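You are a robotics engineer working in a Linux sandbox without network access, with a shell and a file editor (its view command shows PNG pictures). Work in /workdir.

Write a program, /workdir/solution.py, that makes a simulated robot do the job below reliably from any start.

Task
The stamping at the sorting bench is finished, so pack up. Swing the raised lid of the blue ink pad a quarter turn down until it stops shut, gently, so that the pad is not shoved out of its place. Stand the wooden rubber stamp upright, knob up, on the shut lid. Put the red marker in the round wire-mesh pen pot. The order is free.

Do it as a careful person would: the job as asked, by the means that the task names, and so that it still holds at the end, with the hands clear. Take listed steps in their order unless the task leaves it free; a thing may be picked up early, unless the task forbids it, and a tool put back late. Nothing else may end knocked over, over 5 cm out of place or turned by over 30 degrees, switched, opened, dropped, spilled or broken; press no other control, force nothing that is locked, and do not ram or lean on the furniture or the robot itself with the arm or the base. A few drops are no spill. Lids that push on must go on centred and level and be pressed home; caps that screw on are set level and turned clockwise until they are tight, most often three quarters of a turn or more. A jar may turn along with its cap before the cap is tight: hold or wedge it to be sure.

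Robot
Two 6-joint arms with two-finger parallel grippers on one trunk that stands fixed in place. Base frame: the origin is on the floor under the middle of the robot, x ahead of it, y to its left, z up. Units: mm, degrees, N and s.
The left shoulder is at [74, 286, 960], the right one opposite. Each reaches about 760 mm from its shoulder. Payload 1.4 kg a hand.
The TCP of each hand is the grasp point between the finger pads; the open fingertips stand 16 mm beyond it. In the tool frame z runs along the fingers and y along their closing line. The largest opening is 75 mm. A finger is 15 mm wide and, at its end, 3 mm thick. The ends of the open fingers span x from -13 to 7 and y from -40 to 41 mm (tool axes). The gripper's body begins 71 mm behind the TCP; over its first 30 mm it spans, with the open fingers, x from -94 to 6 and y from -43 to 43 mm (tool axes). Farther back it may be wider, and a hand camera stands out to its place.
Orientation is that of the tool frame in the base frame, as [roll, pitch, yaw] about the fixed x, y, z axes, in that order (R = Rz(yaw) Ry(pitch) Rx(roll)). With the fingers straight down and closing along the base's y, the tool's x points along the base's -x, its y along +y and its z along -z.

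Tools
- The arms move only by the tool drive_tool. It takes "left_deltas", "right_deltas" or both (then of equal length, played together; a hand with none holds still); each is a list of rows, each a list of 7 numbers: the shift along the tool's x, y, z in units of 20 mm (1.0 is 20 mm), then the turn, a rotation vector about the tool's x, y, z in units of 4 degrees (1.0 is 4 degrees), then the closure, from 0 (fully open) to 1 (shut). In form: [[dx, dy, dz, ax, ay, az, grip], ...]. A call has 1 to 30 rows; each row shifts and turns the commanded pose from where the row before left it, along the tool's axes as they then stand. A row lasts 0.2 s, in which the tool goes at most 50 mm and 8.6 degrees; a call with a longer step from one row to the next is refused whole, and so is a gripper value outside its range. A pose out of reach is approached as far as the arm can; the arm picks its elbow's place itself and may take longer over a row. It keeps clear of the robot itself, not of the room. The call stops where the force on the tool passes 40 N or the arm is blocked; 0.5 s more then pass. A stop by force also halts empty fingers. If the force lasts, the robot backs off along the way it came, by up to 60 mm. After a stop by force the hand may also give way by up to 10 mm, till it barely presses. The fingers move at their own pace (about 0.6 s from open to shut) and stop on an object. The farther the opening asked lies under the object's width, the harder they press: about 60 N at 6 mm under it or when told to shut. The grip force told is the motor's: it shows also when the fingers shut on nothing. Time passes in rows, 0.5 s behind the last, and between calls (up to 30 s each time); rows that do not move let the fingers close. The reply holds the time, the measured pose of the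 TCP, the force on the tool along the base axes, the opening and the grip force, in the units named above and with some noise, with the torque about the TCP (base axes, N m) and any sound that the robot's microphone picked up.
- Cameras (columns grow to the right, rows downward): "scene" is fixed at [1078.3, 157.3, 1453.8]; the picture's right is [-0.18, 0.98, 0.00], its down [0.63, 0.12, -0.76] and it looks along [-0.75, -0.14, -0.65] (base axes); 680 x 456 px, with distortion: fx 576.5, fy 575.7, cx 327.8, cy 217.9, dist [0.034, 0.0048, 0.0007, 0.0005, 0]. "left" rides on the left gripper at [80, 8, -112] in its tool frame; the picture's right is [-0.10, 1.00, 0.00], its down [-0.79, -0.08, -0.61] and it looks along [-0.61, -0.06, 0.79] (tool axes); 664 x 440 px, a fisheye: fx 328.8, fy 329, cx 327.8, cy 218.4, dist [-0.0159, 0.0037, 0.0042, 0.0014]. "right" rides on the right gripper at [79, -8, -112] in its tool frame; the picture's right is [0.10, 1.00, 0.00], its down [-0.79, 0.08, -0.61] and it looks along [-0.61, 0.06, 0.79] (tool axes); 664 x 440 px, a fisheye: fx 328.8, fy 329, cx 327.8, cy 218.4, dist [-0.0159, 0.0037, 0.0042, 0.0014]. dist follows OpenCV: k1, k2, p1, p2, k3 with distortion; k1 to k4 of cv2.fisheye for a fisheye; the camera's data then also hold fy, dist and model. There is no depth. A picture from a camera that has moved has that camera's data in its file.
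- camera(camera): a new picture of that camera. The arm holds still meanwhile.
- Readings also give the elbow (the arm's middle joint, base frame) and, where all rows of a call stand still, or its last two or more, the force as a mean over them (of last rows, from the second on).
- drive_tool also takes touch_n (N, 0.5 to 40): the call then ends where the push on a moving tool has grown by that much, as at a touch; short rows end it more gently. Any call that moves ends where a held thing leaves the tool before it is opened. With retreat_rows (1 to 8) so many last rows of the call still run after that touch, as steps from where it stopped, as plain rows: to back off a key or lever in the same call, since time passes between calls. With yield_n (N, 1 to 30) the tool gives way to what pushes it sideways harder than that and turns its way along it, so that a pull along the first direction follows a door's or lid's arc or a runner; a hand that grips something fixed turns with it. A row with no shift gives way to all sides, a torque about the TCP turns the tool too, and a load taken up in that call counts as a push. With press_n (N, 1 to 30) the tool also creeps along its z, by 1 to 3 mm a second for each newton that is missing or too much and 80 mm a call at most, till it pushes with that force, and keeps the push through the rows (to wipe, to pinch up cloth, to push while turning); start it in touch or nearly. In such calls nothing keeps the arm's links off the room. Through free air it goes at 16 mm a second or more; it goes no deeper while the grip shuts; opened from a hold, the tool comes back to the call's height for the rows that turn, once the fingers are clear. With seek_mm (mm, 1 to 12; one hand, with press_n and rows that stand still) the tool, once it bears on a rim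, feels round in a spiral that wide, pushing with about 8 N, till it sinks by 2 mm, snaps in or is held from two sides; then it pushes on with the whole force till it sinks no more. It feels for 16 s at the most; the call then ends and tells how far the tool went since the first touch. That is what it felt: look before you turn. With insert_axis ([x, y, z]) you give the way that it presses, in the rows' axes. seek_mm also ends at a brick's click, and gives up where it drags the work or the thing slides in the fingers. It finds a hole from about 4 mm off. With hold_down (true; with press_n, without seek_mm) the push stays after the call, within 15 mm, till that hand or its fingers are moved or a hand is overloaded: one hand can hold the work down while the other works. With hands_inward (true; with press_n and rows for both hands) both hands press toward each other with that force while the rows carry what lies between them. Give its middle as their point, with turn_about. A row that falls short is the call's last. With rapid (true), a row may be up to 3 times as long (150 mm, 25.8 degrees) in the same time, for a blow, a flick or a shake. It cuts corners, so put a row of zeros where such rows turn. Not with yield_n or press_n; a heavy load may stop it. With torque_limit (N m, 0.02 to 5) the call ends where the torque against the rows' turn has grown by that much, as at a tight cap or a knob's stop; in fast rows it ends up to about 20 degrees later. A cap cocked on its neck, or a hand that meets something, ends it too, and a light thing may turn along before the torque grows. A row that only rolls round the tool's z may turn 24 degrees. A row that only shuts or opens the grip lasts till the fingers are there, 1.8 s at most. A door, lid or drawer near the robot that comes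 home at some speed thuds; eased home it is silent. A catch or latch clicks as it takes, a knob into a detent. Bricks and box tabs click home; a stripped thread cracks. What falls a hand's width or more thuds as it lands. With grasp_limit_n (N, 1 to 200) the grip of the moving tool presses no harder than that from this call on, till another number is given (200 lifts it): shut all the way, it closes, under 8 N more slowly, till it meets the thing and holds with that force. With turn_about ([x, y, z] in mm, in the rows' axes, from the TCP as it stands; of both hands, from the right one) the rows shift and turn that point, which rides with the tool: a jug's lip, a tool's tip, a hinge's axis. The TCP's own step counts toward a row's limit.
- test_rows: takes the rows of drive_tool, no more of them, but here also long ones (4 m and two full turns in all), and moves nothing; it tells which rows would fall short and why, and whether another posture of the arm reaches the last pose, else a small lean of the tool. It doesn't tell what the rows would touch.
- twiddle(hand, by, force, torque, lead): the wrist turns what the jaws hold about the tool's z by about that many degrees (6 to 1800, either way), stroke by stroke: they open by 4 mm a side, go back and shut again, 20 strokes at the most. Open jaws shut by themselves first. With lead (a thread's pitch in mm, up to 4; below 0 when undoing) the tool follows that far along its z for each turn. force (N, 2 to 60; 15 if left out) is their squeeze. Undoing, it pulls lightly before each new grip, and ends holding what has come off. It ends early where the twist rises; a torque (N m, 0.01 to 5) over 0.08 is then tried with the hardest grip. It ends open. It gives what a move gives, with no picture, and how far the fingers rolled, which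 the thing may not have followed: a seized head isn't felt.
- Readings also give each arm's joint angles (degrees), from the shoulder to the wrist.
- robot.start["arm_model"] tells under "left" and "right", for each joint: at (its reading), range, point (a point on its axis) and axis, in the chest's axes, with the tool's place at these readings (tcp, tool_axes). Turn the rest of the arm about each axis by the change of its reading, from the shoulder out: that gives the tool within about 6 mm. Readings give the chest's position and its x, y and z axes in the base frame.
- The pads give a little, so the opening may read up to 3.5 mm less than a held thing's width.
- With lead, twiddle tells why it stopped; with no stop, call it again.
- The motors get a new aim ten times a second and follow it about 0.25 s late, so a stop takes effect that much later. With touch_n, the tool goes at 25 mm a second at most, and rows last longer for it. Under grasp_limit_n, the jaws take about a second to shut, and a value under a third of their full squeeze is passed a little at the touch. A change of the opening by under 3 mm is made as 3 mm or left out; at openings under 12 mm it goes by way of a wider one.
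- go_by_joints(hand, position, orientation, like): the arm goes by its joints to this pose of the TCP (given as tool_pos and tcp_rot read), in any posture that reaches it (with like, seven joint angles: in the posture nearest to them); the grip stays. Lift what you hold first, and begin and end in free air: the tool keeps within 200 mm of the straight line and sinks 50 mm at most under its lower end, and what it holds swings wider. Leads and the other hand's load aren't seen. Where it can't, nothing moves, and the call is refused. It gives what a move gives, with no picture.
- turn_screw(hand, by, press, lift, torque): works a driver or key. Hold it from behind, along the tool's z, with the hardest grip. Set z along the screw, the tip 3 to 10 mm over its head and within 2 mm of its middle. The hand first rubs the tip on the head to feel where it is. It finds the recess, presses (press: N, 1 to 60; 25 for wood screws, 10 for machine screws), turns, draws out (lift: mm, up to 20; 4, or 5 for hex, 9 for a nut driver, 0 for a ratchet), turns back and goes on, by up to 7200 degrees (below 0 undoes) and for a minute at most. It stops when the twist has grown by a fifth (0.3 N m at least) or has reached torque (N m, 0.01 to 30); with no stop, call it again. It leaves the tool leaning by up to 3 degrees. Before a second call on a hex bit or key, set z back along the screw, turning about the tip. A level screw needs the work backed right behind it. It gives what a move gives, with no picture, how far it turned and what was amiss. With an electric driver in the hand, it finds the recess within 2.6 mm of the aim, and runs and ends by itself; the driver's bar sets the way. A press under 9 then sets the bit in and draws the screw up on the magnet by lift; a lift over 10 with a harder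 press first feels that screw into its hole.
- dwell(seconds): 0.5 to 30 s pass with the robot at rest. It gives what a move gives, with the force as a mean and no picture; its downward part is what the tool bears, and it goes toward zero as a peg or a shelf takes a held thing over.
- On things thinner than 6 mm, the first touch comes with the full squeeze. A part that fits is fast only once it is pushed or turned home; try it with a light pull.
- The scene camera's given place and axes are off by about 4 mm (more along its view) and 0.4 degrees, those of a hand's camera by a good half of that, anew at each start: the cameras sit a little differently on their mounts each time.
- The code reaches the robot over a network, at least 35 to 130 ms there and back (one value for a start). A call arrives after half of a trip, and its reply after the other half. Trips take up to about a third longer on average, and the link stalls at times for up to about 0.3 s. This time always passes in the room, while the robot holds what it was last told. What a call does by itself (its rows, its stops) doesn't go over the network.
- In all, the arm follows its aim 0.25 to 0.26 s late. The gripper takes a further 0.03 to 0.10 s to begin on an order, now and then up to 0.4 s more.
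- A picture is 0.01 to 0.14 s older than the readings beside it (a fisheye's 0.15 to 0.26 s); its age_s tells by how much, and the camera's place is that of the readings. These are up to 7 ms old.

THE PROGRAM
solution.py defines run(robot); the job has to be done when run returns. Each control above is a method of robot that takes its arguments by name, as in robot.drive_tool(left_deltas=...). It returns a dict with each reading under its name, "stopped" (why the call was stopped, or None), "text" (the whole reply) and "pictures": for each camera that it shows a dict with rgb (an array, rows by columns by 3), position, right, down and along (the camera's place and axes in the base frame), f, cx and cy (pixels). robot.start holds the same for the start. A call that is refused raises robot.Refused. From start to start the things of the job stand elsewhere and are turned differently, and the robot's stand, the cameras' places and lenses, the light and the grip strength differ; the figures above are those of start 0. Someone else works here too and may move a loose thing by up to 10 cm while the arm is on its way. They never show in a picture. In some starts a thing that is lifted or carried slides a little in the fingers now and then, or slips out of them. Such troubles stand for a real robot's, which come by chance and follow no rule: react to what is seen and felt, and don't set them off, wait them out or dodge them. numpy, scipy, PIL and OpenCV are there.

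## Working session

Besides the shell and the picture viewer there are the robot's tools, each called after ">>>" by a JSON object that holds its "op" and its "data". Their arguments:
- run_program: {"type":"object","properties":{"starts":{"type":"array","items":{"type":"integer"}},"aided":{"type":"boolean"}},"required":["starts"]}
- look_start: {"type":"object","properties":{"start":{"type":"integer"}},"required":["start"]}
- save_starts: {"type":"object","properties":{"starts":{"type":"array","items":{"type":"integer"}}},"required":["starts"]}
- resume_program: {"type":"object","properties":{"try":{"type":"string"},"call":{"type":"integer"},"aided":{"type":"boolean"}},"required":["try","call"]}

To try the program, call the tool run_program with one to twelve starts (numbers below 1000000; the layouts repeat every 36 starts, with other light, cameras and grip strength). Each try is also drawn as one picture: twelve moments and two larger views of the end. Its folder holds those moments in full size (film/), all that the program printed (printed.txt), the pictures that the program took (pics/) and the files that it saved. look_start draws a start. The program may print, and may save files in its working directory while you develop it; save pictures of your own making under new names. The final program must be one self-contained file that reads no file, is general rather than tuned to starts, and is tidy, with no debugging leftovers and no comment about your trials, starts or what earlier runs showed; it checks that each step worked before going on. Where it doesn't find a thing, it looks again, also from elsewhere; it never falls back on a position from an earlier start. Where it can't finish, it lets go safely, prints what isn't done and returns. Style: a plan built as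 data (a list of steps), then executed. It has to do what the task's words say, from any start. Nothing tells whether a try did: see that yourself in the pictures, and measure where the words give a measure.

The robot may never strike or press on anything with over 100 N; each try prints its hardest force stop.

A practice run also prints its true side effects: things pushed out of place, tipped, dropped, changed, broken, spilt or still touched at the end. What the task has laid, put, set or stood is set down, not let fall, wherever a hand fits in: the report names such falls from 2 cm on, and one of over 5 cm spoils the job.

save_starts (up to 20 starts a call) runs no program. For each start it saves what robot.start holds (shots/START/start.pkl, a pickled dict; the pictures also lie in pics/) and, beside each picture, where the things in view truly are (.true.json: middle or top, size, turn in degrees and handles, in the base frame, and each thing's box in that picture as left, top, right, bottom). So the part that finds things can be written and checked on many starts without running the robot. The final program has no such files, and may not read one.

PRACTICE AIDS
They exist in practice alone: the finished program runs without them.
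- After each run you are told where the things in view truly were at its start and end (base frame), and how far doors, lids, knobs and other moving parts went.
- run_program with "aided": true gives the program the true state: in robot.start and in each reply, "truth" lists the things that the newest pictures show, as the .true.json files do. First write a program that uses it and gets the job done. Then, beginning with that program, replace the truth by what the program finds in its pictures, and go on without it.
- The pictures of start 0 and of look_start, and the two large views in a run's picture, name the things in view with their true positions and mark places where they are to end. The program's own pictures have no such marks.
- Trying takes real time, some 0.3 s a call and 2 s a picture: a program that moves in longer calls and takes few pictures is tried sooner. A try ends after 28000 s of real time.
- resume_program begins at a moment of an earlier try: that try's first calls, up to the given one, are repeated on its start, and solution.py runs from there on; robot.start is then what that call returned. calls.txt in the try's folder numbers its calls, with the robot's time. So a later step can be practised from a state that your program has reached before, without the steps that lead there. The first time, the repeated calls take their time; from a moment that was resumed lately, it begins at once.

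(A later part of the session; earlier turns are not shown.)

>>> {"op": "run_program", "data": {"starts": [3098,3101,3103,3105,3107,3109,3111,3116,3118,3122,3124,3130], "aided": true}}

```text
start 3098: the program ran to its end; ended at 70 s after 32 calls; force stops 0; side effects: none; picture: runs/105_start3098/film.png
truly, at the start (base frame, mm): ink pad lid middle [618.0, -80.0, 764.0], turned to 85.0 degrees (shut 0.0, open 180.0); rubber stamp middle [430.0, -339.0, 759.0], turned -74.0 degrees; ink pad middle [601.0, -45.0, 726.0], turned -154.0 degrees; red marker middle [565.0, 55.0, 727.0], turned -90.0 degrees; pen pot middle [436.0, 207.0, 769.0], turned -167.0 degrees
truly, at the end (base frame, mm): ink pad lid middle [602.0, -45.0, 733.0], turned to -0.0 degrees (shut 0.0, open 180.0); rubber stamp middle [430.0, -339.0, 759.0], turned -74.0 degrees; ink pad middle [602.0, -45.0, 726.0], turned -154.0 degrees; red marker middle [565.0, 55.0, 727.0], turned -90.0 degrees; pen pot middle [436.0, 207.0, 769.0], turned -167.0 degrees; marker cap middle [631.0, 55.0, 727.0], turned -90.0 degrees; oblong clear tub middle [799.0, -9.0, 754.0], turned -92.0 degrees; oblong transfer offcut middle [800.0, -277.0, 725.0], its own corners [[785.0, -252.0, 724.0], [787.0, -304.0, 724.0], [815.0, -303.0, 724.0], [813.0, -251.0, 724.0]], 100% lying open; cut-out transfer middle [823.0, -261.0, 725.0], its own corners [[796.0, -236.0, 724.0], [797.0, -285.0, 726.0], [849.0, -267.0, 724.0], [849.0, -254.0, 724.0]], 100% lying open; pointed transfer offcut middle [836.0, -311.0, 724.0], its own corners [[821.0, -301.0, 724.0], [821.0, -301.0, 724.0], [847.0, -323.0, 724.0], [850.0, -302.0, 724.0]], 100% lying open; peach lid middle [792.0, 278.0, 732.0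], turned -90.0 degrees; low clear tub middle [974.0, -4.0, 750.0], turned -90.0 degrees; coral bowl middle [964.0, -161.0, 763.0], turned -90.0 degrees; tall clear tub middle [959.0, 149.0, 773.0], turned -90.0 degrees
truly, parts that move: ink pad lid turns from 0 (shut) to 180 (open) degrees: 85 at the start, -0 to 85 on the way, -0 at the end

start 3101: the program ran to its end; ended at 69 s after 36 calls; force stops 0; side effects: none; picture: runs/105_start3101/film.png
truly, at the start (base frame, mm): ink pad lid middle [490.0, -53.0, 764.0], turned to 85.0 degrees (shut 0.0, open 180.0); rubber stamp middle [374.0, -112.0, 759.0], turned 70.0 degrees; ink pad middle [527.0, -40.0, 726.0], turned 109.0 degrees; red marker middle [515.0, 55.0, 727.0], turned -90.0 degrees; pen pot middle [574.0, 161.0, 769.0], turned 133.0 degrees; marker cap middle [581.0, 55.0, 727.0], turned -90.0 degrees
truly, at the end (base frame, mm): ink pad lid middle [467.0, -73.0, 733.0], turned to -0.0 degrees (shut 0.0, open 180.0); rubber stamp middle [374.0, -112.0, 759.0], turned 70.0 degrees; ink pad middle [467.0, -73.0, 726.0], turned 108.0 degrees; red marker middle [515.0, 55.0, 727.0], turned -90.0 degrees; pen pot middle [574.0, 161.0, 769.0], turned 133.0 degrees; marker cap middle [581.0, 55.0, 727.0], turned -90.0 degrees; oblong clear tub middle [749.0, -9.0, 754.0], turned -92.0 degrees; oblong transfer offcut middle [750.0, -277.0, 725.0], its own corners [[735.0, -252.0, 724.0], [737.0, -304.0, 724.0], [765.0, -303.0, 724.0], [763.0, -251.0, 724.0]], 100% lying open; cut-out transfer middle [773.0, -261.0, 725.0], its own corners [[746.0, -236.0, 724.0], [747.0, -285.0, 726.0], [799.0, -267.0, 724.0], [799.0, -254.0, 724.0]], 100% lying open; peach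 lid middle [742.0, 278.0, 732.0], turned -90.0 degrees; low clear tub middle [924.0, -4.0, 750.0], turned -90.0 degrees; coral bowl middle [914.0, -161.0, 763.0], turned -90.0 degrees; tall clear tub middle [909.0, 149.0, 773.0], turned -90.0 degrees
truly, parts that move: ink pad lid turns from 0 (shut) to 180 (open) degrees: 85 at the start, -0 to 85 on the way, -0 at the end

start 3103: the program ran to its end; ended at 67 s after 30 calls; force stops 0; side effects: none; picture: runs/105_start3103/film.png
truly, at the start (base frame, mm): ink pad lid middle [457.0, -124.0, 764.0], turned to 85.0 degrees (shut 0.0, open 180.0); rubber stamp middle [328.0, -165.0, 759.0], turned 150.0 degrees; ink pad middle [418.0, -126.0, 726.0], turned -87.0 degrees; red marker middle [465.0, 5.0, 727.0], turned -90.0 degrees; pen pot middle [500.0, 90.0, 769.0], turned 180.0 degrees; marker cap middle [531.0, 5.0, 727.0], turned -90.0 degrees
truly, at the end (base frame, mm): ink pad lid middle [418.0, -126.0, 733.0], turned to -0.0 degrees (shut 0.0, open 180.0); rubber stamp middle [328.0, -165.0, 759.0], turned 150.0 degrees; ink pad middle [418.0, -126.0, 726.0], turned -87.0 degrees; red marker middle [465.0, 5.0, 727.0], turned -90.0 degrees; pen pot middle [500.0, 90.0, 769.0], turned 180.0 degrees; marker cap middle [531.0, 5.0, 727.0], turned -90.0 degrees; oblong clear tub middle [699.0, -59.0, 754.0], turned -92.0 degrees; oblong transfer offcut middle [700.0, -327.0, 725.0], its own corners [[685.0, -302.0, 724.0], [687.0, -354.0, 724.0], [715.0, -353.0, 724.0], [713.0, -301.0, 724.0]], 100% lying open; cut-out transfer middle [723.0, -311.0, 725.0], its own corners [[696.0, -286.0, 724.0], [697.0, -335.0, 726.0], [749.0, -317.0, 724.0], [749.0, -304.0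, 724.0]], 100% lying open; pointed transfer offcut middle [736.0, -361.0, 724.0], its own corners [[721.0, -351.0, 724.0], [721.0, -351.0, 724.0], [747.0, -373.0, 724.0], [750.0, -352.0, 724.0]], 100% lying open
truly, parts that move: ink pad lid turns from 0 (shut) to 180 (open) degrees: 85 at the start, -0 to 85 on the way, -0 at the end

start 3105: the program ran to its end; ended at 69 s after 33 calls; force stops 0; side effects: ink pad was pushed out of place; picture: runs/105_start3105/film.png
truly, at the start (base frame, mm): ink pad lid middle [495.0, -55.0, 764.0], turned to 85.0 degrees (shut 0.0, open 180.0); rubber stamp middle [314.0, -197.0, 759.0], turned -63.0 degrees; ink pad middle [496.0, -94.0, 726.0], turned 2.0 degrees; red marker middle [465.0, 105.0, 727.0], turned -90.0 degrees; pen pot middle [389.0, 275.0, 769.0], turned 102.0 degrees; marker cap middle [532.0, 105.0, 727.0], turned -90.0 degrees
truly, at the end (base frame, mm): ink pad lid middle [455.0, -103.0, 723.0], turned to 180.0 degrees (shut 0.0, open 180.0); rubber stamp middle [314.0, -197.0, 759.0], turned -63.0 degrees; ink pad middle [420.0, -168.0, 726.0], turned -28.0 degrees; red marker middle [465.0, 105.0, 727.0], turned -90.0 degrees; pen pot middle [389.0, 275.0, 769.0], turned 102.0 degrees; marker cap middle [532.0, 105.0, 727.0], turned -90.0 degrees; oblong transfer offcut middle [700.0, -227.0, 725.0], its own corners [[685.0, -202.0, 724.0], [687.0, -254.0, 724.0], [715.0, -253.0, 724.0], [713.0, -201.0, 724.0]], 100% lying open; cut-out transfer middle [723.0, -211.0, 725.0], its own corners [[697.0, -186.0, 724.0], [697.0, -235.0, 726.0], [749.0, -217.0, 724.0], [749.0, -204.0, 724.0]], 100% lying open; oblong clear tub middle [699.0, 41.0, 754.0], turned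 -92.0 degrees; pointed transfer offcut middle [736.0, -261.0, 724.0], its own corners [[721.0, -251.0, 724.0], [721.0, -251.0, 724.0], [747.0, -273.0, 724.0], [750.0, -252.0, 724.0]], 100% lying open; coral bowl middle [864.0, -111.0, 763.0], turned -90.0 degrees; blank grey slip middle [693.0, -443.0, 731.0], its own corners [[681.0, -416.0, 730.0], [684.0, -471.0, 730.0], [705.0, -470.0, 730.0], [702.0, -415.0, 729.0]], 100% lying open; low clear tub middle [875.0, 46.0, 750.0], turned -90.0 degrees
truly, parts that move: ink pad lid turns from 0 (shut) to 180 (open) degrees: 85 at the start, 85 to 180 on the way, 180 at the end

start 3107: the program ran to its end; ended at 64 s after 22 calls; force stops 0; side effects: none; picture: runs/105_start3107/film.png
truly, at the start (base frame, mm): ink pad lid middle [472.0, -87.0, 764.0], turned to 85.0 degrees (shut 0.0, open 180.0); rubber stamp middle [451.0, -308.0, 759.0], turned 70.0 degrees; ink pad middle [494.0, -119.0, 726.0], turned 34.0 degrees; red marker middle [565.0, 55.0, 727.0], turned -90.0 degrees; pen pot middle [415.0, 285.0, 769.0], turned -61.0 degrees
truly, at the end (base frame, mm): ink pad lid middle [459.0, -128.0, 723.0], turned to 180.0 degrees (shut 0.0, open 180.0); rubber stamp middle [451.0, -308.0, 759.0], turned 70.0 degrees; ink pad middle [482.0, -197.0, 726.0], turned 18.0 degrees; red marker middle [565.0, 55.0, 727.0], turned -90.0 degrees; pen pot middle [415.0, 285.0, 769.0], turned -61.0 degrees; marker cap middle [631.0, 55.0, 727.0], turned -90.0 degrees; oblong clear tub middle [799.0, -9.0, 754.0], turned -92.0 degrees; oblong transfer offcut middle [800.0, -277.0, 725.0], its own corners [[785.0, -252.0, 724.0], [787.0, -304.0, 724.0], [815.0, -303.0, 724.0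], [813.0, -251.0, 724.0]], 100% lying open; cut-out transfer middle [823.0, -261.0, 725.0], its own corners [[796.0, -236.0, 724.0], [797.0, -285.0, 726.0], [849.0, -267.0, 724.0], [849.0, -254.0, 724.0]], 100% lying open
truly, parts that move: ink pad lid turns from 0 (shut) to 180 (open) degrees: 85 at the start, 85 to 180 on the way, 180 at the end
#20 t55 setback: the ink pad is not where it was

start 3109: the program ran to its end; ended at 87 s after 40 calls; force stops 0; side effects: none; picture: runs/105_start3109/film.png
truly, at the start (base frame, mm): ink pad lid middle [202.0, -490.0, 764.0], turned to 85.0 degrees (shut 0.0, open 180.0); rubber stamp middle [139.0, -519.0, 759.0], turned -116.0 degrees; ink pad middle [223.0, -457.0, 726.0], turned 147.0 degrees; red marker middle [403.0, -325.0, 727.0], turned -135.0 degrees; pen pot middle [467.0, -70.0, 769.0], turned 7.0 degrees; marker cap middle [450.0, -372.0, 727.0], turned -135.0 degrees; oblong clear tub middle [523.0, -536.0, 754.0], turned -137.0 degrees
truly, at the end (base frame, mm): ink pad lid middle [223.0, -457.0, 733.0], turned to -0.0 degrees (shut 0.0, open 180.0); rubber stamp middle [139.0, -519.0, 759.0], turned -116.0 degrees; ink pad middle [223.0, -457.0, 726.0], turned 147.0 degrees; red marker middle [403.0, -325.0, 727.0], turned -135.0 degrees; pen pot middle [467.0, -70.0, 769.0], turned 7.0 degrees; marker cap middle [450.0, -372.0, 727.0], turned -135.0 degrees; oblong clear tub middle [523.0, -536.0, 754.0], turned -137.0 degrees; cut-out transfer middle [363.0, -731.0, 725.0], its own corners [[361.0, -695.0, 724.0], [327.0, -730.0, 726.0], [376.0, -753.0, 724.0], [385.0, -744.0, 724.0]], 100% lying open; coral bowl middle [533.0, -760.0, 763.0], turned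 -135.0 degrees
truly, parts that move: ink pad lid turns from 0 (shut) to 180 (open) degrees: 85 at the start, -0 to 85 on the way, -0 at the end; large catalogue cover turns from 0 (shut) to 178 (open) degrees: -0 at the start, -0 to -0 on the way, -0 at the end

start 3111: the program ran to its end; ended at 63 s after 32 calls; force stops 0; side effects: none; picture: runs/105_start3111/film.png
truly, at the start (base frame, mm): ink pad lid middle [357.0, -416.0, 764.0], turned to 85.0 degrees (shut 0.0, open 180.0); rubber stamp middle [264.0, -460.0, 759.0], turned 74.0 degrees; ink pad middle [353.0, -377.0, 726.0], turned -173.0 degrees; red marker middle [438.0, -290.0, 727.0], turned -135.0 degrees; pen pot middle [499.0, -8.0, 769.0], turned -156.0 degrees; marker cap middle [485.0, -337.0, 727.0], turned -135.0 degrees; oblong clear tub middle [559.0, -501.0, 754.0], turned -137.0 degrees; oblong transfer offcut middle [370.0, -691.0, 725.0], its own corners [[377.0, -663.0, 724.0], [342.0, -701.0, 724.0], [362.0, -720.0, 724.0], [398.0, -682.0, 724.0]], 100% lying open; cut-out transfer middle [398.0, -696.0, 725.0], its own corners [[396.0, -659.0, 724.0], [362.0, -695.0, 726.0], [412.0, -718.0, 724.0], [420.0, -709.0, 724.0]], 100% lying open; pointed transfer offcut middle [372.0, -740.0, 724.0], its own corners [[368.0, -723.0, 724.0], [368.0, -723.0, 724.0], [371.0, -756.0, 724.0], [388.0, -744.0, 724.0]], 100% lying open
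truly, at the end (base frame, mm): ink pad lid middle [353.0, -377.0, 733.0], turned to -0.0 degrees (shut 0.0, open 180.0); rubber stamp middle [264.0, -460.0, 759.0], turned 74.0 degrees; ink pad middle [353.0, -377.0, 726.0], turned -173.0 degrees; red marker middle [438.0, -290.0, 727.0], turned -135.0 degrees; pen pot middle [499.0, -8.0, 769.0], turned -156.0 degrees; marker cap middle [485.0, -337.0, 727.0], turned -135.0 degrees; oblong clear tub middle [559.0, -501.0, 754.0], turned -137.0 degrees; oblong transfer offcut middle [370.0, -691.0, 725.0], its own corners [[377.0, -663.0, 724.0], [342.0, -701.0, 724.0], [362.0, -720.0, 724.0], [398.0, -682.0, 724.0]], 100% lying open; cut-out transfer middle [398.0, -696.0, 725.0], its own corners [[396.0, -659.0, 724.0], [362.0, -695.0, 726.0], [412.0, -718.0, 724.0], [420.0, -709.0, 724.0]], 100% lying open; yellow paper scrap middle [719.0, -405.0, 724.0], its own corners [[715.0, -396.0, 724.0], [711.0, -410.0, 724.0], [723.0, -413.0, 724.0], [727.0, -399.0, 724.0]], 100% lying open; pointed transfer offcut middle [372.0, -740.0, 724.0], its own corners [[368.0, -723.0, 724.0], [368.0, -723.0, 724.0], [371.0, -756.0, 724.0], [388.0, -744.0, 724.0]], 100% lying open; yellow paper scrap middle [735.0, -441.0, 724.0], its own corners [[739.0, -432.0, 724.0], [726.0, -438.0, 724.0], [731.0, -449.0, 724.0], [744.0, -443.0, 724.0]], 100% lying open; peach lid middle [757.0, -293.0, 732.0], turned -135.0 degrees; coral bowl middle [568.0, -724.0, 763.0], turned -135.0 degrees; low clear tub middle [687.0, -621.0, 750.0], turned -135.0 degrees
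truly, parts that move: ink pad lid turns from 0 (shut) to 180 (open) degrees: 85 at the start, -0 to 85 on the way, -0 at the end

start 3116: the program ran to its end; ended at 61 s after 30 calls; force stops 0; side effects: none; picture: runs/105_start3116/film.png
truly, at the start (base frame, mm): ink pad lid middle [297.0, -400.0, 764.0], turned to 85.0 degrees (shut 0.0, open 180.0); rubber stamp middle [166.0, -522.0, 759.0], turned 46.0 degrees; ink pad middle [277.0, -433.0, 726.0], turned -32.0 degrees; red marker middle [403.0, -325.0, 727.0], turned -135.0 degrees; pen pot middle [453.0, -42.0, 769.0], turned -102.0 degrees; marker cap middle [450.0, -372.0, 727.0], turned -135.0 degrees; oblong clear tub middle [523.0, -536.0, 754.0], turned -137.0 degrees
truly, at the end (base frame, mm): ink pad lid middle [277.0, -434.0, 733.0], turned to -0.0 degrees (shut 0.0, open 180.0); rubber stamp middle [166.0, -522.0, 759.0], turned 46.0 degrees; ink pad middle [277.0, -434.0, 726.0], turned -32.0 degrees; red marker middle [403.0, -325.0, 727.0], turned -135.0 degrees; pen pot middle [453.0, -42.0, 769.0], turned -102.0 degrees; marker cap middle [450.0, -372.0, 727.0], turned -135.0 degrees; oblong clear tub middle [523.0, -536.0, 754.0], turned -137.0 degrees; oblong transfer offcut middle [335.0, -727.0, 725.0], its own corners [[342.0, -698.0, 724.0], [307.0, -736.0, 724.0], [327.0, -755.0, 724.0], [363.0, -717.0, 724.0]], 100% lying open; cut-out transfer middle [363.0, -731.0, 725.0], its own corners [[361.0, -695.0, 724.0], [327.0, -730.0, 726.0], [376.0, -753.0, 724.0], [385.0, -744.0, 724.0]], 100% lying open; pointed transfer offcut middle [337.0, -776.0, 724.0], its own corners [[333.0, -758.0, 724.0], [333.0, -758.0, 724.0], [335.0, -792.0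, 724.0], [352.0, -779.0, 724.0]], 100% lying open; coral bowl middle [533.0, -760.0, 763.0], turned -135.0 degrees; low clear tub middle [651.0, -656.0, 750.0], turned -135.0 degrees
truly, parts that move: ink pad lid turns from 0 (shut) to 180 (open) degrees: 85 at the start, -0 to 85 on the way, -0 at the end

start 3118: the program ran to its end; ended at 72 s after 38 calls; force stops 0; side effects: none; picture: runs/105_start3118/film.png
truly, at the start (base frame, mm): ink pad lid middle [560.0, -45.0, 764.0], turned to 85.0 degrees (shut 0.0, open 180.0); rubber stamp middle [377.0, -84.0, 759.0], turned 128.0 degrees; ink pad middle [537.0, -14.0, 726.0], turned -143.0 degrees; red marker middle [515.0, 105.0, 727.0], turned -90.0 degrees; pen pot middle [496.0, 242.0, 769.0], turned 57.0 degrees; marker cap middle [582.0, 105.0, 727.0], turned -90.0 degrees
truly, at the end (base frame, mm): ink pad lid middle [537.0, -14.0, 733.0], turned to -0.0 degrees (shut 0.0, open 180.0); rubber stamp middle [377.0, -84.0, 759.0], turned 128.0 degrees; ink pad middle [537.0, -14.0, 726.0], turned -143.0 degrees; red marker middle [515.0, 105.0, 727.0], turned -90.0 degrees; pen pot middle [496.0, 242.0, 769.0], turned 57.0 degrees; marker cap middle [582.0, 105.0, 727.0], turned -90.0 degrees; oblong clear tub middle [749.0, 41.0, 754.0], turned -92.0 degrees; oblong transfer offcut middle [750.0, -227.0, 725.0], its own corners [[735.0, -202.0, 724.0], [737.0, -254.0, 724.0], [765.0, -253.0, 724.0], [763.0, -201.0, 724.0]], 100% lying open; cut-out transfer middle [773.0, -211.0, 725.0], its own corners [[747.0, -186.0, 724.0], [747.0, -235.0, 726.0], [799.0, -217.0, 724.0], [799.0, -204.0, 724.0]], 100% lying open; coral bowl middle [914.0, -111.0, 763.0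], turned -90.0 degrees; low clear tub middle [925.0, 46.0, 750.0], turned -90.0 degrees; tall clear tub middle [909.0, 199.0, 773.0], turned -90.0 degrees
truly, parts that move: ink pad lid turns from 0 (shut) to 180 (open) degrees: 85 at the start, -0 to 85 on the way, -0 at the end

start 3122: the program ran to its end; ended at 66 s after 32 calls; force stops 0; side effects: none; picture: runs/105_start3122/film.png
truly, at the start (base frame, mm): ink pad lid middle [483.0, -85.0, 764.0], turned to 85.0 degrees (shut 0.0, open 180.0); rubber stamp middle [341.0, -180.0, 759.0], turned -147.0 degrees; ink pad middle [477.0, -46.0, 726.0], turned -171.0 degrees; red marker middle [515.0, 55.0, 727.0], turned -90.0 degrees; pen pot middle [343.0, 68.0, 769.0], turned -8.0 degrees; marker cap middle [581.0, 55.0, 727.0], turned -90.0 degrees
truly, at the end (base frame, mm): ink pad lid middle [477.0, -46.0, 733.0], turned to -0.0 degrees (shut 0.0, open 180.0); rubber stamp middle [341.0, -180.0, 759.0], turned -147.0 degrees; ink pad middle [477.0, -46.0, 726.0], turned -171.0 degrees; red marker middle [515.0, 55.0, 727.0], turned -90.0 degrees; pen pot middle [343.0, 68.0, 769.0], turned -8.0 degrees; marker cap middle [581.0, 55.0, 727.0], turned -90.0 degrees; oblong clear tub middle [749.0, -9.0, 754.0], turned -92.0 degrees; oblong transfer offcut middle [750.0, -277.0, 725.0], its own corners [[735.0, -252.0, 724.0], [737.0, -304.0, 724.0], [765.0, -303.0, 724.0], [763.0, -251.0, 724.0]], 100% lying open; cut-out transfer middle [773.0, -261.0, 725.0], its own corners [[746.0, -236.0, 724.0], [747.0, -285.0, 726.0], [799.0, -267.0, 724.0], [799.0, -254.0, 724.0]], 100% lying open; pointed transfer offcut middle [786.0, -311.0, 724.0], its own corners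 [[771.0, -301.0, 724.0], [771.0, -301.0, 724.0], [797.0, -323.0, 724.0], [800.0, -302.0, 724.0]], 100% lying open; peach lid middle [742.0, 278.0, 732.0], turned -90.0 degrees
truly, parts that move: ink pad lid turns from 0 (shut) to 180 (open) degrees: 85 at the start, -0 to 85 on the way, -0 at the end

start 3124: the program ran to its end; ended at 82 s after 31 calls; force stops 0; side effects: none; picture: runs/105_start3124/film.png
truly, at the start (base frame, mm): ink pad lid middle [645.0, -215.0, 764.0], turned to 86.2 degrees (shut 0.0, open 180.0); rubber stamp middle [531.0, -203.0, 759.0], turned 162.0 degrees; ink pad middle [642.0, -254.0, 726.0], turned -5.0 degrees; red marker middle [565.0, 5.0, 727.0], turned -90.0 degrees; pen pot middle [578.0, 188.0, 769.0], turned 123.0 degrees
truly, at the end (base frame, mm): ink pad lid middle [641.0, -254.0, 733.0], turned to -0.0 degrees (shut 0.0, open 180.0); rubber stamp middle [531.0, -203.0, 759.0], turned 162.0 degrees; ink pad middle [641.0, -254.0, 726.0], turned -5.0 degrees; red marker middle [565.0, 5.0, 727.0], turned -90.0 degrees; pen pot middle [578.0, 188.0, 769.0], turned 123.0 degrees; oblong transfer offcut middle [800.0, -327.0, 725.0], its own corners [[785.0, -302.0, 724.0], [787.0, -354.0, 724.0], [815.0, -353.0, 724.0], [813.0, -301.0, 724.0]], 100% lying open; cut-out transfer middle [823.0, -311.0, 725.0], its own corners [[796.0, -286.0, 724.0], [797.0, -335.0, 726.0], [849.0, -317.0, 724.0], [849.0, -304.0, 724.0]], 100% lying open; pointed transfer offcut middle [836.0, -361.0, 724.0], its own corners [[821.0, -351.0, 724.0], [821.0, -351.0, 724.0], [847.0, -373.0, 724.0], [850.0, -352.0, 724.0]], 100% lying open; oblong clear tub middle [799.0, -59.0, 754.0], turned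 -92.0 degrees; marker cap middle [631.0, 5.0, 727.0], turned -90.0 degrees; blank grey slip middle [793.0, -543.0, 731.0], its own corners [[781.0, -516.0, 730.0], [784.0, -571.0, 730.0], [805.0, -570.0, 730.0], [802.0, -515.0, 729.0]], 100% lying open; coral bowl middle [964.0, -211.0, 763.0], turned -90.0 degrees; transfer sheet middle [919.0, -519.0, 728.0], its own corners [[750.0, -431.0, 724.0], [949.0, -708.0, 730.0], [1089.0, -607.0, 727.0], [889.0, -331.0, 724.0]], 100% lying open; yellow note middle [972.0, -438.0, 726.0], its own corners [[935.0, -424.0, 725.0], [958.0, -475.0, 728.0], [1009.0, -453.0, 729.0], [986.0, -401.0, 727.0]], 100% lying open; large catalogue cover middle [827.0, -611.0, 728.0], turned to -0.0 degrees (shut 0.0, open 178.0); large catalogue middle [827.0, -611.0, 726.0], turned -89.0 degrees
truly, parts that move: ink pad lid turns from 0 (shut) to 180 (open) degrees: 86.2 at the start, -0 to 86.2 on the way, -0 at the end; large catalogue cover turns from 0 (shut) to 178 (open) degrees: -0 at the start, -0 to -0 on the way, -0 at the end

start 3130: the program ran to its end; ended at 68 s after 33 calls; force stops 0; side effects: none; picture: runs/105_start3130/film.png
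truly, at the start (base frame, mm): ink pad lid middle [416.0, -78.0, 764.0], turned to 85.0 degrees (shut 0.0, open 180.0); rubber stamp middle [453.0, -222.0, 759.0], turned 15.0 degrees; ink pad middle [423.0, -39.0, 726.0], turned 170.0 degrees; red marker middle [465.0, 105.0, 727.0], turned -90.0 degrees; pen pot middle [299.0, 128.0, 769.0], turned -152.0 degrees; marker cap middle [532.0, 105.0, 727.0], turned -90.0 degrees
truly, at the end (base frame, mm): ink pad lid middle [423.0, -39.0, 733.0], turned to -0.0 degrees (shut 0.0, open 180.0); rubber stamp middle [453.0, -222.0, 759.0], turned 15.0 degrees; ink pad middle [423.0, -39.0, 726.0], turned 170.0 degrees; red marker middle [465.0, 105.0, 727.0], turned -90.0 degrees; pen pot middle [299.0, 128.0, 769.0], turned -152.0 degrees; marker cap middle [532.0, 105.0, 727.0], turned -90.0 degrees; oblong clear tub middle [699.0, 41.0, 754.0], turned -92.0 degrees; oblong transfer offcut middle [700.0, -227.0, 725.0], its own corners [[685.0, -202.0, 724.0], [687.0, -254.0, 724.0], [715.0, -253.0, 724.0], [713.0, -201.0, 724.0]], 100% lying open; cut-out transfer middle [723.0, -211.0, 725.0], its own corners [[697.0, -186.0, 724.0], [697.0, -235.0, 726.0], [749.0, -217.0, 724.0], [749.0, -204.0, 724.0]], 100% lying open; pointed transfer offcut middle [736.0, -261.0, 724.0], its own corners [[721.0, -251.0, 724.0], [721.0, -251.0, 724.0], [747.0, -273.0, 724.0], [750.0, -252.0, 724.0]], 100% lying open
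truly, parts that move: ink pad lid turns from 0 (shut) to 180 (open) degrees: 85 at the start, -0 to 85 on the way, -0 at the end
```

```bash
cd /workdir; ls; wc -l src/*.py; cat src/f_job.py
```

```text
bench.py
bench2.py
bench3.py
build.sh
bview.py
data.py
dev.py
devlog.py
e1.py
e2.py
e3.py
ed.py
edit1.py
edit10.py
edit11.py
edit12.py
edit13.py
edit14.py
edit15.py
edit16.py
edit2.py
edit3.py
edit4.py
edit5.py
edit6.py
edit7.py
edit8.py
edit9.py
exp1.py
exp10.py
exp11.py
exp12.py
exp13.py
exp14.py
exp15.py
exp16.py
exp17.py
exp18.py
exp19.py
exp2.py
exp20.py
exp21.py
exp22.py
exp23.py
exp24.py
exp25.py
exp26.py
exp27.py
exp3.py
exp4.py
exp5.py
exp6.py
exp7.py
exp8.py
exp9.py
f_job_old.py
gal.py
held.py
heldeval.py
heldfit.py
heldpics.py
heldprof.py
heldset.py
heldstat.py
hist.py
kin0.py
lib.py
lib_old.py
mk.sh
mkres.py
mkres2.py
pics
rel.py
replay.py
runs
sheet.py
shots
show.py
solution.py
src
src_v1
src_v10
src_v11
src_v2
src_v3
src_v4
src_v5
src_v6
src_v7
src_v8
src_v9
start0
t2.py
t3.py
t4.py
t5.py
t6.py
t7.py
t_105.py
t_b.py
t_c.py
t_cam.py
t_col.py
t_col2.py
t_drift.py
t_ease.py
t_false.py
t_fing.py
t_forms.py
t_forms2.py
t_forms3.py
t_forms4.py
t_forms5.py
t_forms6.py
t_forms7.py
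t_fp.py
t_gaze.py
t_glance.py
t_glare.py
t_hand.py
t_held.py
t_held2.py
t_inc.py
t_jumps.py
t_k.py
t_lift.py
t_lift2.py
t_low.py
t_lowf.py
t_moved.py
t_os.py
t_pics.py
t_pics2.py
t_pics3.py
t_pinch.py
t_pinch10.py
t_pinch11.py
t_pinch2.py
t_pinch3.py
t_pinch4.py
t_pinch5.py
t_pinch6.py
t_pinch7.py
t_pinch8.py
t_pinch9.py
t_plan.py
t_plan2.py
t_plan3.py
t_push2.py
t_route.py
t_scene.py
t_scene2.py
t_shift.py
t_side.py
t_stroke.py
t_swing.py
t_swing2.py
t_swing3.py
t_swing4.py
t_swing5.py
t_tmp.py
t_tmp2.py
t_touch.py
t_two.py
t_two_pass.py
t_van.py
t_wb.py
t_wb2.py
v
  103 src/a_head.py
  206 src/b_shapes.py
  353 src/c_view.py
  262 src/d_arm.py
  365 src/e_plan.py
  512 src/f_job.py
 1801 total


# ---------------------------------------------------------------- the job

# Spots on an arc round the robot, from over which the hands see all the bench that they can reach.
SWEEP = 480 * turn(Z, [0, -35, 35, -70, 70]) @ X + BENCH_Z * Z


class Job:
    def __init__(self, robot):
        self.robot, self.things, self.missed, self.glanced = robot, Things(), {}, {}
        self.forms = {shape.name: [shape] for shape in (OPEN_PAD, POT, MARKER, STAMP)}
        self.arms = [Arm(robot, side) for side in ("left", "right")]
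        self.arm, self.pad_place, scene = self.arms[0], None, robot.start["pictures"]["scene"]
        self.gains = {arm.side: Lens(arm.picture, arm.camera).white_balance(PALM_FACE, PALM_TINT) for arm in self.arms}
        self.gains["scene"] = Lens(scene, camera_pose(scene)).white_balance(CROSSBEAM_TOP, CROSSBEAM_TINT)

    # ---- moving about

    def planner(self):
        """For the working arm, which also has to mind the other one unless that is parked."""
        others = [ball for arm in self.arms if arm is not self.arm and not arm.parked for ball in arm.balls()]
        return Planner(self.arm, self.things, others)

    def travel(self, target, opening=OPEN):
        arm = self.arm
        opening, speed = (arm.opening, 22) if arm.load else (opening, 35)
        if opening < arm.opening:
            arm.grip(opening, 3)
        arm.follow(arm.as_read(self.planner().route(target, max(opening, arm.width))), speed, opening)

    def retire(self, arm):
        self.arm = arm
        self.withdraw()
        self.travel(arm.home, arm.opening)

    def park(self):
        """Both arms go home. Where one is stuck, the other makes room first."""
        for arm in 2 * sorted(self.arms, key=lambda arm: arm is not self.arm):
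            if not arm.parked:
                self.do([(Job.retire, arm)])
        if not all(arm.parked for arm in self.arms):
            raise Setback("the hands are not clear of the bench")

    def take_turn(self, arm):
        """Only one arm at a time is over the bench."""
        if not all(other.parked for other in self.arms if other is not arm):
            self.park()
        self.arm = arm

    def choose_arm(self, plan, what):
        """Give the turn to the arm that has the better plan, and tell that plan."""
        *details, arm = cheapest([(*plan(Planner(arm, self.things)), arm) for arm in self.arms], what)
        self.take_turn(arm)
        return details

    def withdraw(self):
        """Straight up, until hand and load are clear of everything."""
        arm = self.arm
        if arm.pressing:
            arm.relax()
        poses = arm.pose.shifted(np.outer(range(0, 161, 20), Z))
        costs = self.planner().strain(poses, arm.width if arm.load else OPEN, (), arm.load)
        rise = np.argmin(np.maximum(costs + BARRED * (poses.at[:, 2] < BENCH_Z + 120), 4))
        if rise:
            arm.line(poses[rise].shifted(12 * Z), 12)

    def face(self, name, near):
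        """Go to where, close to a pose, the hand's camera sees a thing well."""
        self.travel(*cheapest([self.planner().vantage(near, self.things[name])], f"see the {name}"))

    def overlook(self, thing, height, swing=0):
        """Take either empty hand to where it looks down on a thing."""
        plans = []
        for arm, pitch in product(self.arms, (0, 20, 40)):
            axes = hand_axes(heading_of(thing.place - arm.base) + swing, pitch)
            cost, pose = Planner(arm, self.things).vantage(Pose([*thing.place[:2], BENCH_Z + height], axes), thing)
            plans.append((cost + pitch / 30 + 3 * (arm is not self.arm), arm, pose))
        arm, pose = cheapest(plans, f"see the {thing.shape.name}")
        self.take_turn(arm)
        self.travel(pose)

    # ---- looking

    def view(self, arm=None):
        """A picture from the scene camera or a hand's. The hand's also shows how its load sits."""
        camera = arm.side if arm else "scene"
        picture = self.robot.camera(camera=camera)["pictures"][camera]
        view = View({**picture, "rgb": np.minimum(picture["rgb"] * self.gains[camera], 255)})
        if arm:
            arm.reading = view.camera @ arm.camera.inverse()
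            view.mount(arm)
            view.blind = arm.lens(arm.width).blind
            if arm.load:
                arm.load = arm.load._replace(pose=view.find_held(arm.load.shape, arm.pose, arm.load.grasped))
                view.blind = arm.lens(arm.width, arm.load).blind
        for other in self.arms:
            if other is not arm:
                view.hide_balls(other.balls())
        return view

    def glance(self, but=None):
        """Note which things the scene camera plainly sees to have been moved, and tell their names.
        It need not agree with a hand's camera, as long as it agrees with its own earlier sighting."""
        view, moved = self.view(), []
        for name, old in self.things.items():
            new = name != but and view.find_again(old, [old.shape])
            if not new or new.matches(self.glanced.get(name, old), 15):
                continue
            if np.linalg.norm(new.place - old.place) < 35:
                if new.score > 1:
                    self.glanced[name] = new
            elif view.share_seen(old.shape, old.pose) > 0.7 or view.share_seen(new.shape, new.pose) > 0.9:
                self.things[name] = self.glanced[name] = new
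                moved.append(name)
        return moved

    def locate(self, *names):
        """Find the things whose places are not known: by the scene camera where it is sure, else by a search.
        Where a hand has just missed a thing, the search comes first."""
        lost = [name for name in names if self.forms[name] and not (name in self.things and self.things[name].score)]
        if not lost:
            self.glance()
            return
        self.park()
        for name in lost:
            self.things.pop(name, None)
        view = self.view()
        guesses = {name: view.find_any(self.forms[name], 400 * X, 750) for name in lost}
        sure = {name: found[0] for name, found in guesses.items() if found and view.merit(found[0]) > 1.2}
        for name, found in sure.items():
            if not (name in self.missed and found.matches(self.missed[name], 40)):
                self.things[name] = self.glanced[name] = found
        for name in lost:
            if name not in self.things:
                self.search(name, guesses[name])
        self.things = Things({**sure, **self.things})

    def search(self, name, guesses):
        """Look from above at the likely places, then all along the bench,
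        until two pictures from different sides agree on the thing."""
        shape = self.forms[name][0]
        sweep = [Sighting(shape, Pose(spot) @ shape.rest) for spot in SWEEP]
        places = [*guesses[:1], *filter(None, [self.missed.get(name)]), *self.things.values(), *sweep, *guesses[1:4]]
        for swing in (0, 35, -35) * 5:
            if not places:
                break
            near = places.pop(0)
            if self.do([(Job.overlook, near, 190, swing)]):
                for found in self.view(self.arm).find_any(self.forms[name], near.place, 260)[:1]:
                    if found.score > 1 and any(found.matches(guess, 35) for guess in guesses):
                        self.things[name] = found
                        return
                    if found.score > 1:
                        guesses, places = [found, *guesses], [found, *places]

    def look(self, name):
        """Find a thing anew with the working hand's camera, and learn from it how the hand is held."""
        self.glance(but=name)
        old, view = self.things[name], self.view(self.arm)
        new = view.find_again(old, self.forms[name])
        if new is None or new.score < 0.45:
            self.lose(name)
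        self.things[name] = new
        if new.shape is not old.shape:
            raise Setback(f"the {name} is not as it was thought to be")
        self.arm.learn(new)
        view.mount(self.arm)
        self.note_neighbours(view, new)
        return view

    def note_neighbours(self, view, thing):
        """Narrow gaps are best judged within one picture."""
        for name, old in self.things.items():
            close = np.linalg.norm(old.place - thing.place) < old.shape.span + thing.shape.span + 20
            if close and old is not thing and view.share_seen(old.shape, old.pose) > 0.7:
                new = view.held_still().find_again(old, [old.shape])
                if new and new.score > 1:
                    self.things[name] = new

    def confirm(self, name):
        """A further look from where the hand is. The thing may be hidden or hard to make out from there."""
        if moved := self.glance(but=name):
            raise Setback(f"the {moved[0]} has been moved")
        view, old = self.view(self.arm), self.things[name]
        new, in_sight = view.find_again(old, [old.shape]), view.share_seen(old.shape, old.pose) > 0.55
        if new and not new.matches(old):
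            self.things[name] = new
            raise Setback(f"the {name} has been moved")
        if in_sight and not new and view.edge_evidence(old.shape, old.pose, 4) < 0.62:
            self.lose(name)
        if in_sight and new and new.score > 0.9 + np.linalg.norm(turn_vector(new.tilt)) / 8:
            self.things[name] = new
            self.arm.learn(new)

    def watch_pad(self):
        self.view(self.arm)

    def pad_home(self):
        """The pose that the pad had before it was first handled, in the frame that it has now.
        Both are best taken from the scene camera, whose errors are the same each time."""
        self.park()
        old = self.things[Pad.name]
        new = self.view().find_again(old, [old.shape])
        if new and new.score > 0.9 and new.matches(old, 60):
            self.things[Pad.name] = new
        pose = self.things[Pad.name].pose
        self.pad_place = self.pad_place or pose
        return pose.inverse() @ self.pad_place

    def assume(self, shape):
        self.things[shape.name], self.forms[shape.name] = self.things[shape.name]._replace(shape=shape), [shape]

    def doubt_everything(self):
        self.things.update({name: thing._replace(score=0.0) for name, thing in self.things.items()})

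    def lose(self, name):
        """Until it has been looked for, the hand still keeps clear of where it was."""
        self.missed[name] = self.things[name] = self.things[name]._replace(score=0.0)
        raise Setback(f"the {name} is not where it was")

    # ---- handling

    def approach(self, name, grasp, opening):
        """Bring the open fingers round a thing, and see on the way that it stays where it is."""
        arm = self.arm
        self.travel(grasp().shifted(50 * Z), opening)
        self.confirm(name)
        arm.settle(grasp().shifted(27 * Z), 3)
        self.confirm(name)
        if grasp().at[2] - tip_depth(grasp().axes) > BENCH_Z + 5:
            arm.settle(grasp().shifted(14 * Z), 2)
            arm.settle(grasp(), 2)
        elif not -12 < arm.lower(grasp(), 12) < 12:
            raise Setback(f"the fingertips did not find the bench beside the {name}")

    def raise_lid(self):
        """A lid that has fallen flat open offers nothing to push on, so it is first stood up."""
        self.forms[Pad.name] = PAD_FORMS
        for plan in (Planner.raise_or_slide, Planner.raise_lid):
            if self.things[Pad.name].shape is FLAT_PAD:
                self.lead_pad(partial(plan, home=self.pad_home()))

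    def restore_pad(self):
        """A pad that was slid or swivelled for that is put back as it lay."""
        for _ in range(3):
            handled = self.pad_place and self.things[Pad.name].shape is OPEN_PAD
            if not handled or astray(home := self.pad_home()) < IN_PLACE:
                return
            self.attempt([(Job.lead_pad, partial(Planner.move_pad_home, home=home))])

    def lead_pad(self, plan):
        """Pinch the lid and lead it along a planned way.
        The pinch is light, except on a side wall, where the lid would sag about the fingers' closing line."""
        way, _, _ = self.choose_arm(plan, "take hold of the lid")
        arm = self.arm

        def path():
            return self.things[Pad.name].pose @ way

        self.face(Pad.name, path()[0].shifted(100 * Z))
        self.look(Pad.name)
        way, opening, goal = cheapest([plan(self.planner())], "take hold of the lid")
        self.approach(Pad.name, lambda: path()[0], opening)
        arm.relax()
        arm.shunned.append((arm.pose.axes, 4))
        try:
            arm.grip(0.0, 1, grasp_limit_n=FULL_GRIP if abs(way[0].axes[0, 1]) > 0.7 else 1)
            if not 1 < arm.width < 12:
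                raise Setback(f"the grip on the lid is {arm.width} mm wide")
            arm.follow(arm.aim_for(path().shifted(arm.pose.at - path()[0].at)), 8)
            arm.relax()
            self.things[Pad.name] = goal._replace(pose=self.things[Pad.name].pose @ goal.pose)
        finally:
            arm.grip(opening - 10, 1)
            arm.grip(opening - 10, 0, grasp_limit_n=FULL_GRIP)
            arm.line(arm.pose.backed(30), 8)
        self.withdraw()

    def shut_lid(self):
        """Draw the shut fingertips slowly over the hinge from behind the lid, then feel that it lies on the pad."""
        if self.things[Pad.name].shape is not OPEN_PAD:
            return
        stance, = self.choose_arm(Planner.push, "reach the lid")
        arm = self.arm

        def arc(angles):
            return push_path(self.things[Pad.name].pose, stance, angles)

        self.face(Pad.name, arc([PUSH_START])[0].shifted(90 * Z))
        self.look(Pad.name)
        stance, = cheapest([self.planner().push()], "reach the lid")
        self.face(Pad.name, arc([PUSH_START])[0].shifted(55 * Z))
        self.confirm(Pad.name)
        self.travel(arc([PUSH_START])[0].shifted(50 * Z), 0.0)
        self.confirm(Pad.name)
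        arm.settle(arc([PUSH_START])[0], 3)
        self.confirm(Pad.name)
        legs = [arm.aim_for(arc(np.linspace(*ends, 8))) for ends in pairwise((PUSH_START, *PUSH_PAUSES, 12))]
        for leg in legs[:-1]:
            arm.follow(leg, 5)
            self.watch_pad()
        arm.follow(legs[-1], 5)
        self.things[Pad.name] = self.things[Pad.name]._replace(shape=SHUT_PAD)
        arm.lower(arc([0])[0], 6, push=0)
        arm.line(arm.pose.shifted(60 * Z))

    def bring_near(self, errand):
        """Where neither hand can take a thing straight to its goal, first lay it somewhere better."""
        def least_cost(things):
            return min(Planner(arm, things).carry(errand)[0] for arm in self.arms)

        if least_cost(self.things) < BARRED:
            return
        origin = self.things[errand.name]
        goals, entries, cost = on_bench(self.things, origin, self.things[errand.target].place)
        cost += [least_cost(Things({**self.things, errand.name: origin._replace(pose=goal)})) for goal in goals]
        relay = errand._replace(target=BENCH, goals=lambda things: (goals, entries, cost))
        self.pick(relay)
        self.set_down(relay)
        self.locate(errand.name)

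    def pick(self, errand):
        choice, _ = self.choose_arm(partial(Planner.carry, errand=errand), f"take the {errand.name}")
        arm, name = self.arm, errand.name

        def grasp():
            return errand.grasps(self.things[name].pose)[0][choice]

        self.face(name, grasp().shifted(100 * Z))
        self.look(name)
        choice, opening = cheapest([self.planner().carry(errand)], f"take the {name}")
        self.approach(name, grasp, opening)
        held = grasp().inverse() @ self.things[name].pose
        self.confirm(name)
        arm.grip(0.0, 6)
        origin = self.missed[name] = self.things.pop(name)
        self.forms[name] = errand.forms
        if not errand.width[0] < arm.width < errand.width[1]:
            arm.grip(opening, 4)
            raise Setback(f"the grip on the {name} is {arm.width} mm wide")
        arm.load = Load(origin, held, held)
        arm.line(arm.pose.shifted(60 * Z), 10)

    def set_down(self, errand):
        arm, what = self.arm, f"set the {errand.name} down"

        def hand(stage):
            return errand.goals(self.things)[stage][choice] @ arm.load.pose.inverse()

        self.glance()
        choice, = cheapest([self.planner().set_down(errand, arm.load)], what)
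        if errand.target != BENCH:
            self.face(errand.target, hand(ENTRY))
            self.look(errand.target)
            choice, = cheapest([self.planner().set_down(errand, arm.load, as_held=True)], what)
        self.travel(hand(ENTRY))
        if errand.target != BENCH:
            self.confirm(errand.target)
        arm.settle(hand(ENTRY), 4)
        leeway = 32 if errand.target == Pot.name else 18
        if not -leeway < arm.lower(hand(GOAL), leeway) < leeway:
            raise Setback(f"the {errand.name} did not come to rest at the right height")
        if errand.target != BENCH:
            self.confirm(errand.target)
        self.let_go(errand.free)

    def let_go(self, opening):
        arm = self.arm
        arm.load = None
        arm.grip(arm.width + 3, 2)
        arm.grip(opening, 5)
        arm.line(arm.pose.backed(50), 10)
        arm.line(arm.pose.shifted(50 * Z), 20)

    def deliver(self):
        """Try once more to take the load where it belongs."""
        if self.arm.load:
            self.set_down(ERRANDS[self.arm.load.shape.name])

    def put_back(self):
        """Free the hand: set its load down on the bench, best where it lay."""
        if self.arm.load:
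            origin = self.arm.load.origin
            goals = on_bench(self.things, origin, origin.place)
            self.set_down(ERRANDS[origin.shape.name]._replace(target=BENCH, goals=lambda things: goals))

    def put_down_here(self):
        """The last resort to free the hand: straight down until something bears the load."""
        arm = self.arm
        if arm.load:
            try:
                arm.lower(arm.pose.shifted((BENCH_Z - arm.pose.at[2]) * Z), 0)
            finally:
                self.let_go(arm.width + 25)

    # ---- checking

    def check_lid(self):
        """From above, the lid's bright top shows where the felt was. Once shut, it stays so."""
        self.locate(Pad.name)
        self.overlook(self.things[Pad.name], 130)
        self.look(Pad.name)
        pad = self.things[Pad.name]
        if pad.shape is not SHUT_PAD or pad.score < 1.1:
            raise Setback("the lid is not seen to be shut")
        self.assume(SHUT_PAD)

    def require_shut_lid(self):
        if self.things[Pad.name].shape is not SHUT_PAD:
            raise Setback("the lid is not shut")

    def require_empty_pot(self):
        """The marker may stick out of the pot, until it has been found elsewhere."""
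        if Marker.name not in self.things:
            raise Setback("the marker is not on the bench")
        self.assume(POT)

    def check_marker(self):
        """Its red barrel shows in the pot's mouth, and it isn't lying beside the pot. Then it is left alone."""
        for swing in (0, 40, -40) * (Marker.name not in self.things):
            self.assume(FULL_POT)
            self.overlook(self.things[Pot.name], 225, swing)
            view, pot = self.look(Pot.name), self.things[Pot.name]
            if any(lying.score > 1 and not lying.overlaps(pot) for lying in view.find(MARKER, pot.place, 190)):
                break
            if view.area(RED, pot.pose.outer(ring(Pot.RADIUS, Pot.HEIGHT, 10)[0])) > 100:
                self.forms[Marker.name] = []
                return
        raise Setback("the marker is not in the pot")

    def check_stamp(self):
        """It stands upright, well inside the lid's edges."""
        for swing in (0, 40) * (Stamp.name not in self.things):
            pad = self.things[Pad.name]
            self.overlook(Sighting(STAMP_ON_LID, pad.pose @ STAMP_ON_LID.rest), 160, swing)
            view = self.view(self.arm)
            for stamp in view.find_any([STAMP_ON_LID, *STAMP_TO_LID.forms[1:]], pad.place, 130)[:1]:
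                if stamp.shape is STAMP_ON_LID and stamp.score > 1:
                    view.hide_balls(carried(stamp.pose, Stamp.balls))
                    pad = view.find_again(pad, [SHUT_PAD])
                    if pad and np.all(abs(pad.pose.inner(stamp.pose.at)[:2]) < [32, 22]):
                        self.things[Stamp.name], self.things[Pad.name] = stamp, pad
                        return
        raise Setback("the stamp is not standing on the lid")

    # ---- running a list of actions

    def do(self, actions):
        """Whether all actions went through."""
        try:
            for action, *arguments in actions:
                action(self, *arguments)
        except (Setback, self.robot.Refused) as setback:
            print(f"setback: {setback}")
            return False
        return True

    def attempt(self, actions):
        """The same, but after a setback the hand is left empty and clear."""
        if self.do(actions):
            return True
        self.arm.shunned.append((self.arm.pose.axes, 1))
        any(self.do(recovery) for recovery in RECOVERIES)
        return False

    def try_step(self, step):
        """Only the checks tell whether a step is done."""
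        self.attempt(step.actions)
        return self.attempt(step.checks)


# ---------------------------------------------------------------- the plan

Step = namedtuple("Step", "title actions checks")
ROUNDS, TRIES = 3, 3
PLAN = [
    Step("shut the lid of the ink pad",
         actions=[(Job.locate, Pad.name, Pot.name, Marker.name, Stamp.name),
                  (Job.raise_lid,),
                  (Job.restore_pad,),
                  (Job.shut_lid,)],
         checks=[(Job.check_lid,)]),
    Step("put the marker in the pen pot",
         actions=[(Job.locate, Pot.name, Marker.name),
                  (Job.require_empty_pot,),
                  (Job.bring_near, MARKER_TO_POT),
                  (Job.pick, MARKER_TO_POT),
                  (Job.set_down, MARKER_TO_POT)],
         checks=[(Job.check_marker,)]),
    Step("stand the stamp on the shut lid",
         actions=[(Job.locate, Pad.name, Stamp.name),
                  (Job.require_shut_lid,),
                  (Job.bring_near, STAMP_TO_LID),
                  (Job.pick, STAMP_TO_LID),
                  (Job.set_down, STAMP_TO_LID)],
         checks=[(Job.check_stamp,)]),
]
# After a setback, the first of these that goes through frees the hand.
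RECOVERIES = [*2 * [[(Job.withdraw,), (Job.deliver,)]],
              *3 * [[(Job.withdraw,), (Job.put_back,)]],
              [(Job.put_down_here,)]]


def run(robot):
    """A step that fails is taken up afresh after the others, which may have cleared its way."""
    job, undone = Job(robot), PLAN
    for _ in range(ROUNDS):
        undone = [step for step in undone if not any(job.try_step(step) for _ in range(TRIES))]
        job.doubt_everything()
    any(job.attempt([(Job.park,)]) for _ in range(3))
    print(f"Not done: {'; '.join(step.title for step in undone)}." if undone else "All done.")
```

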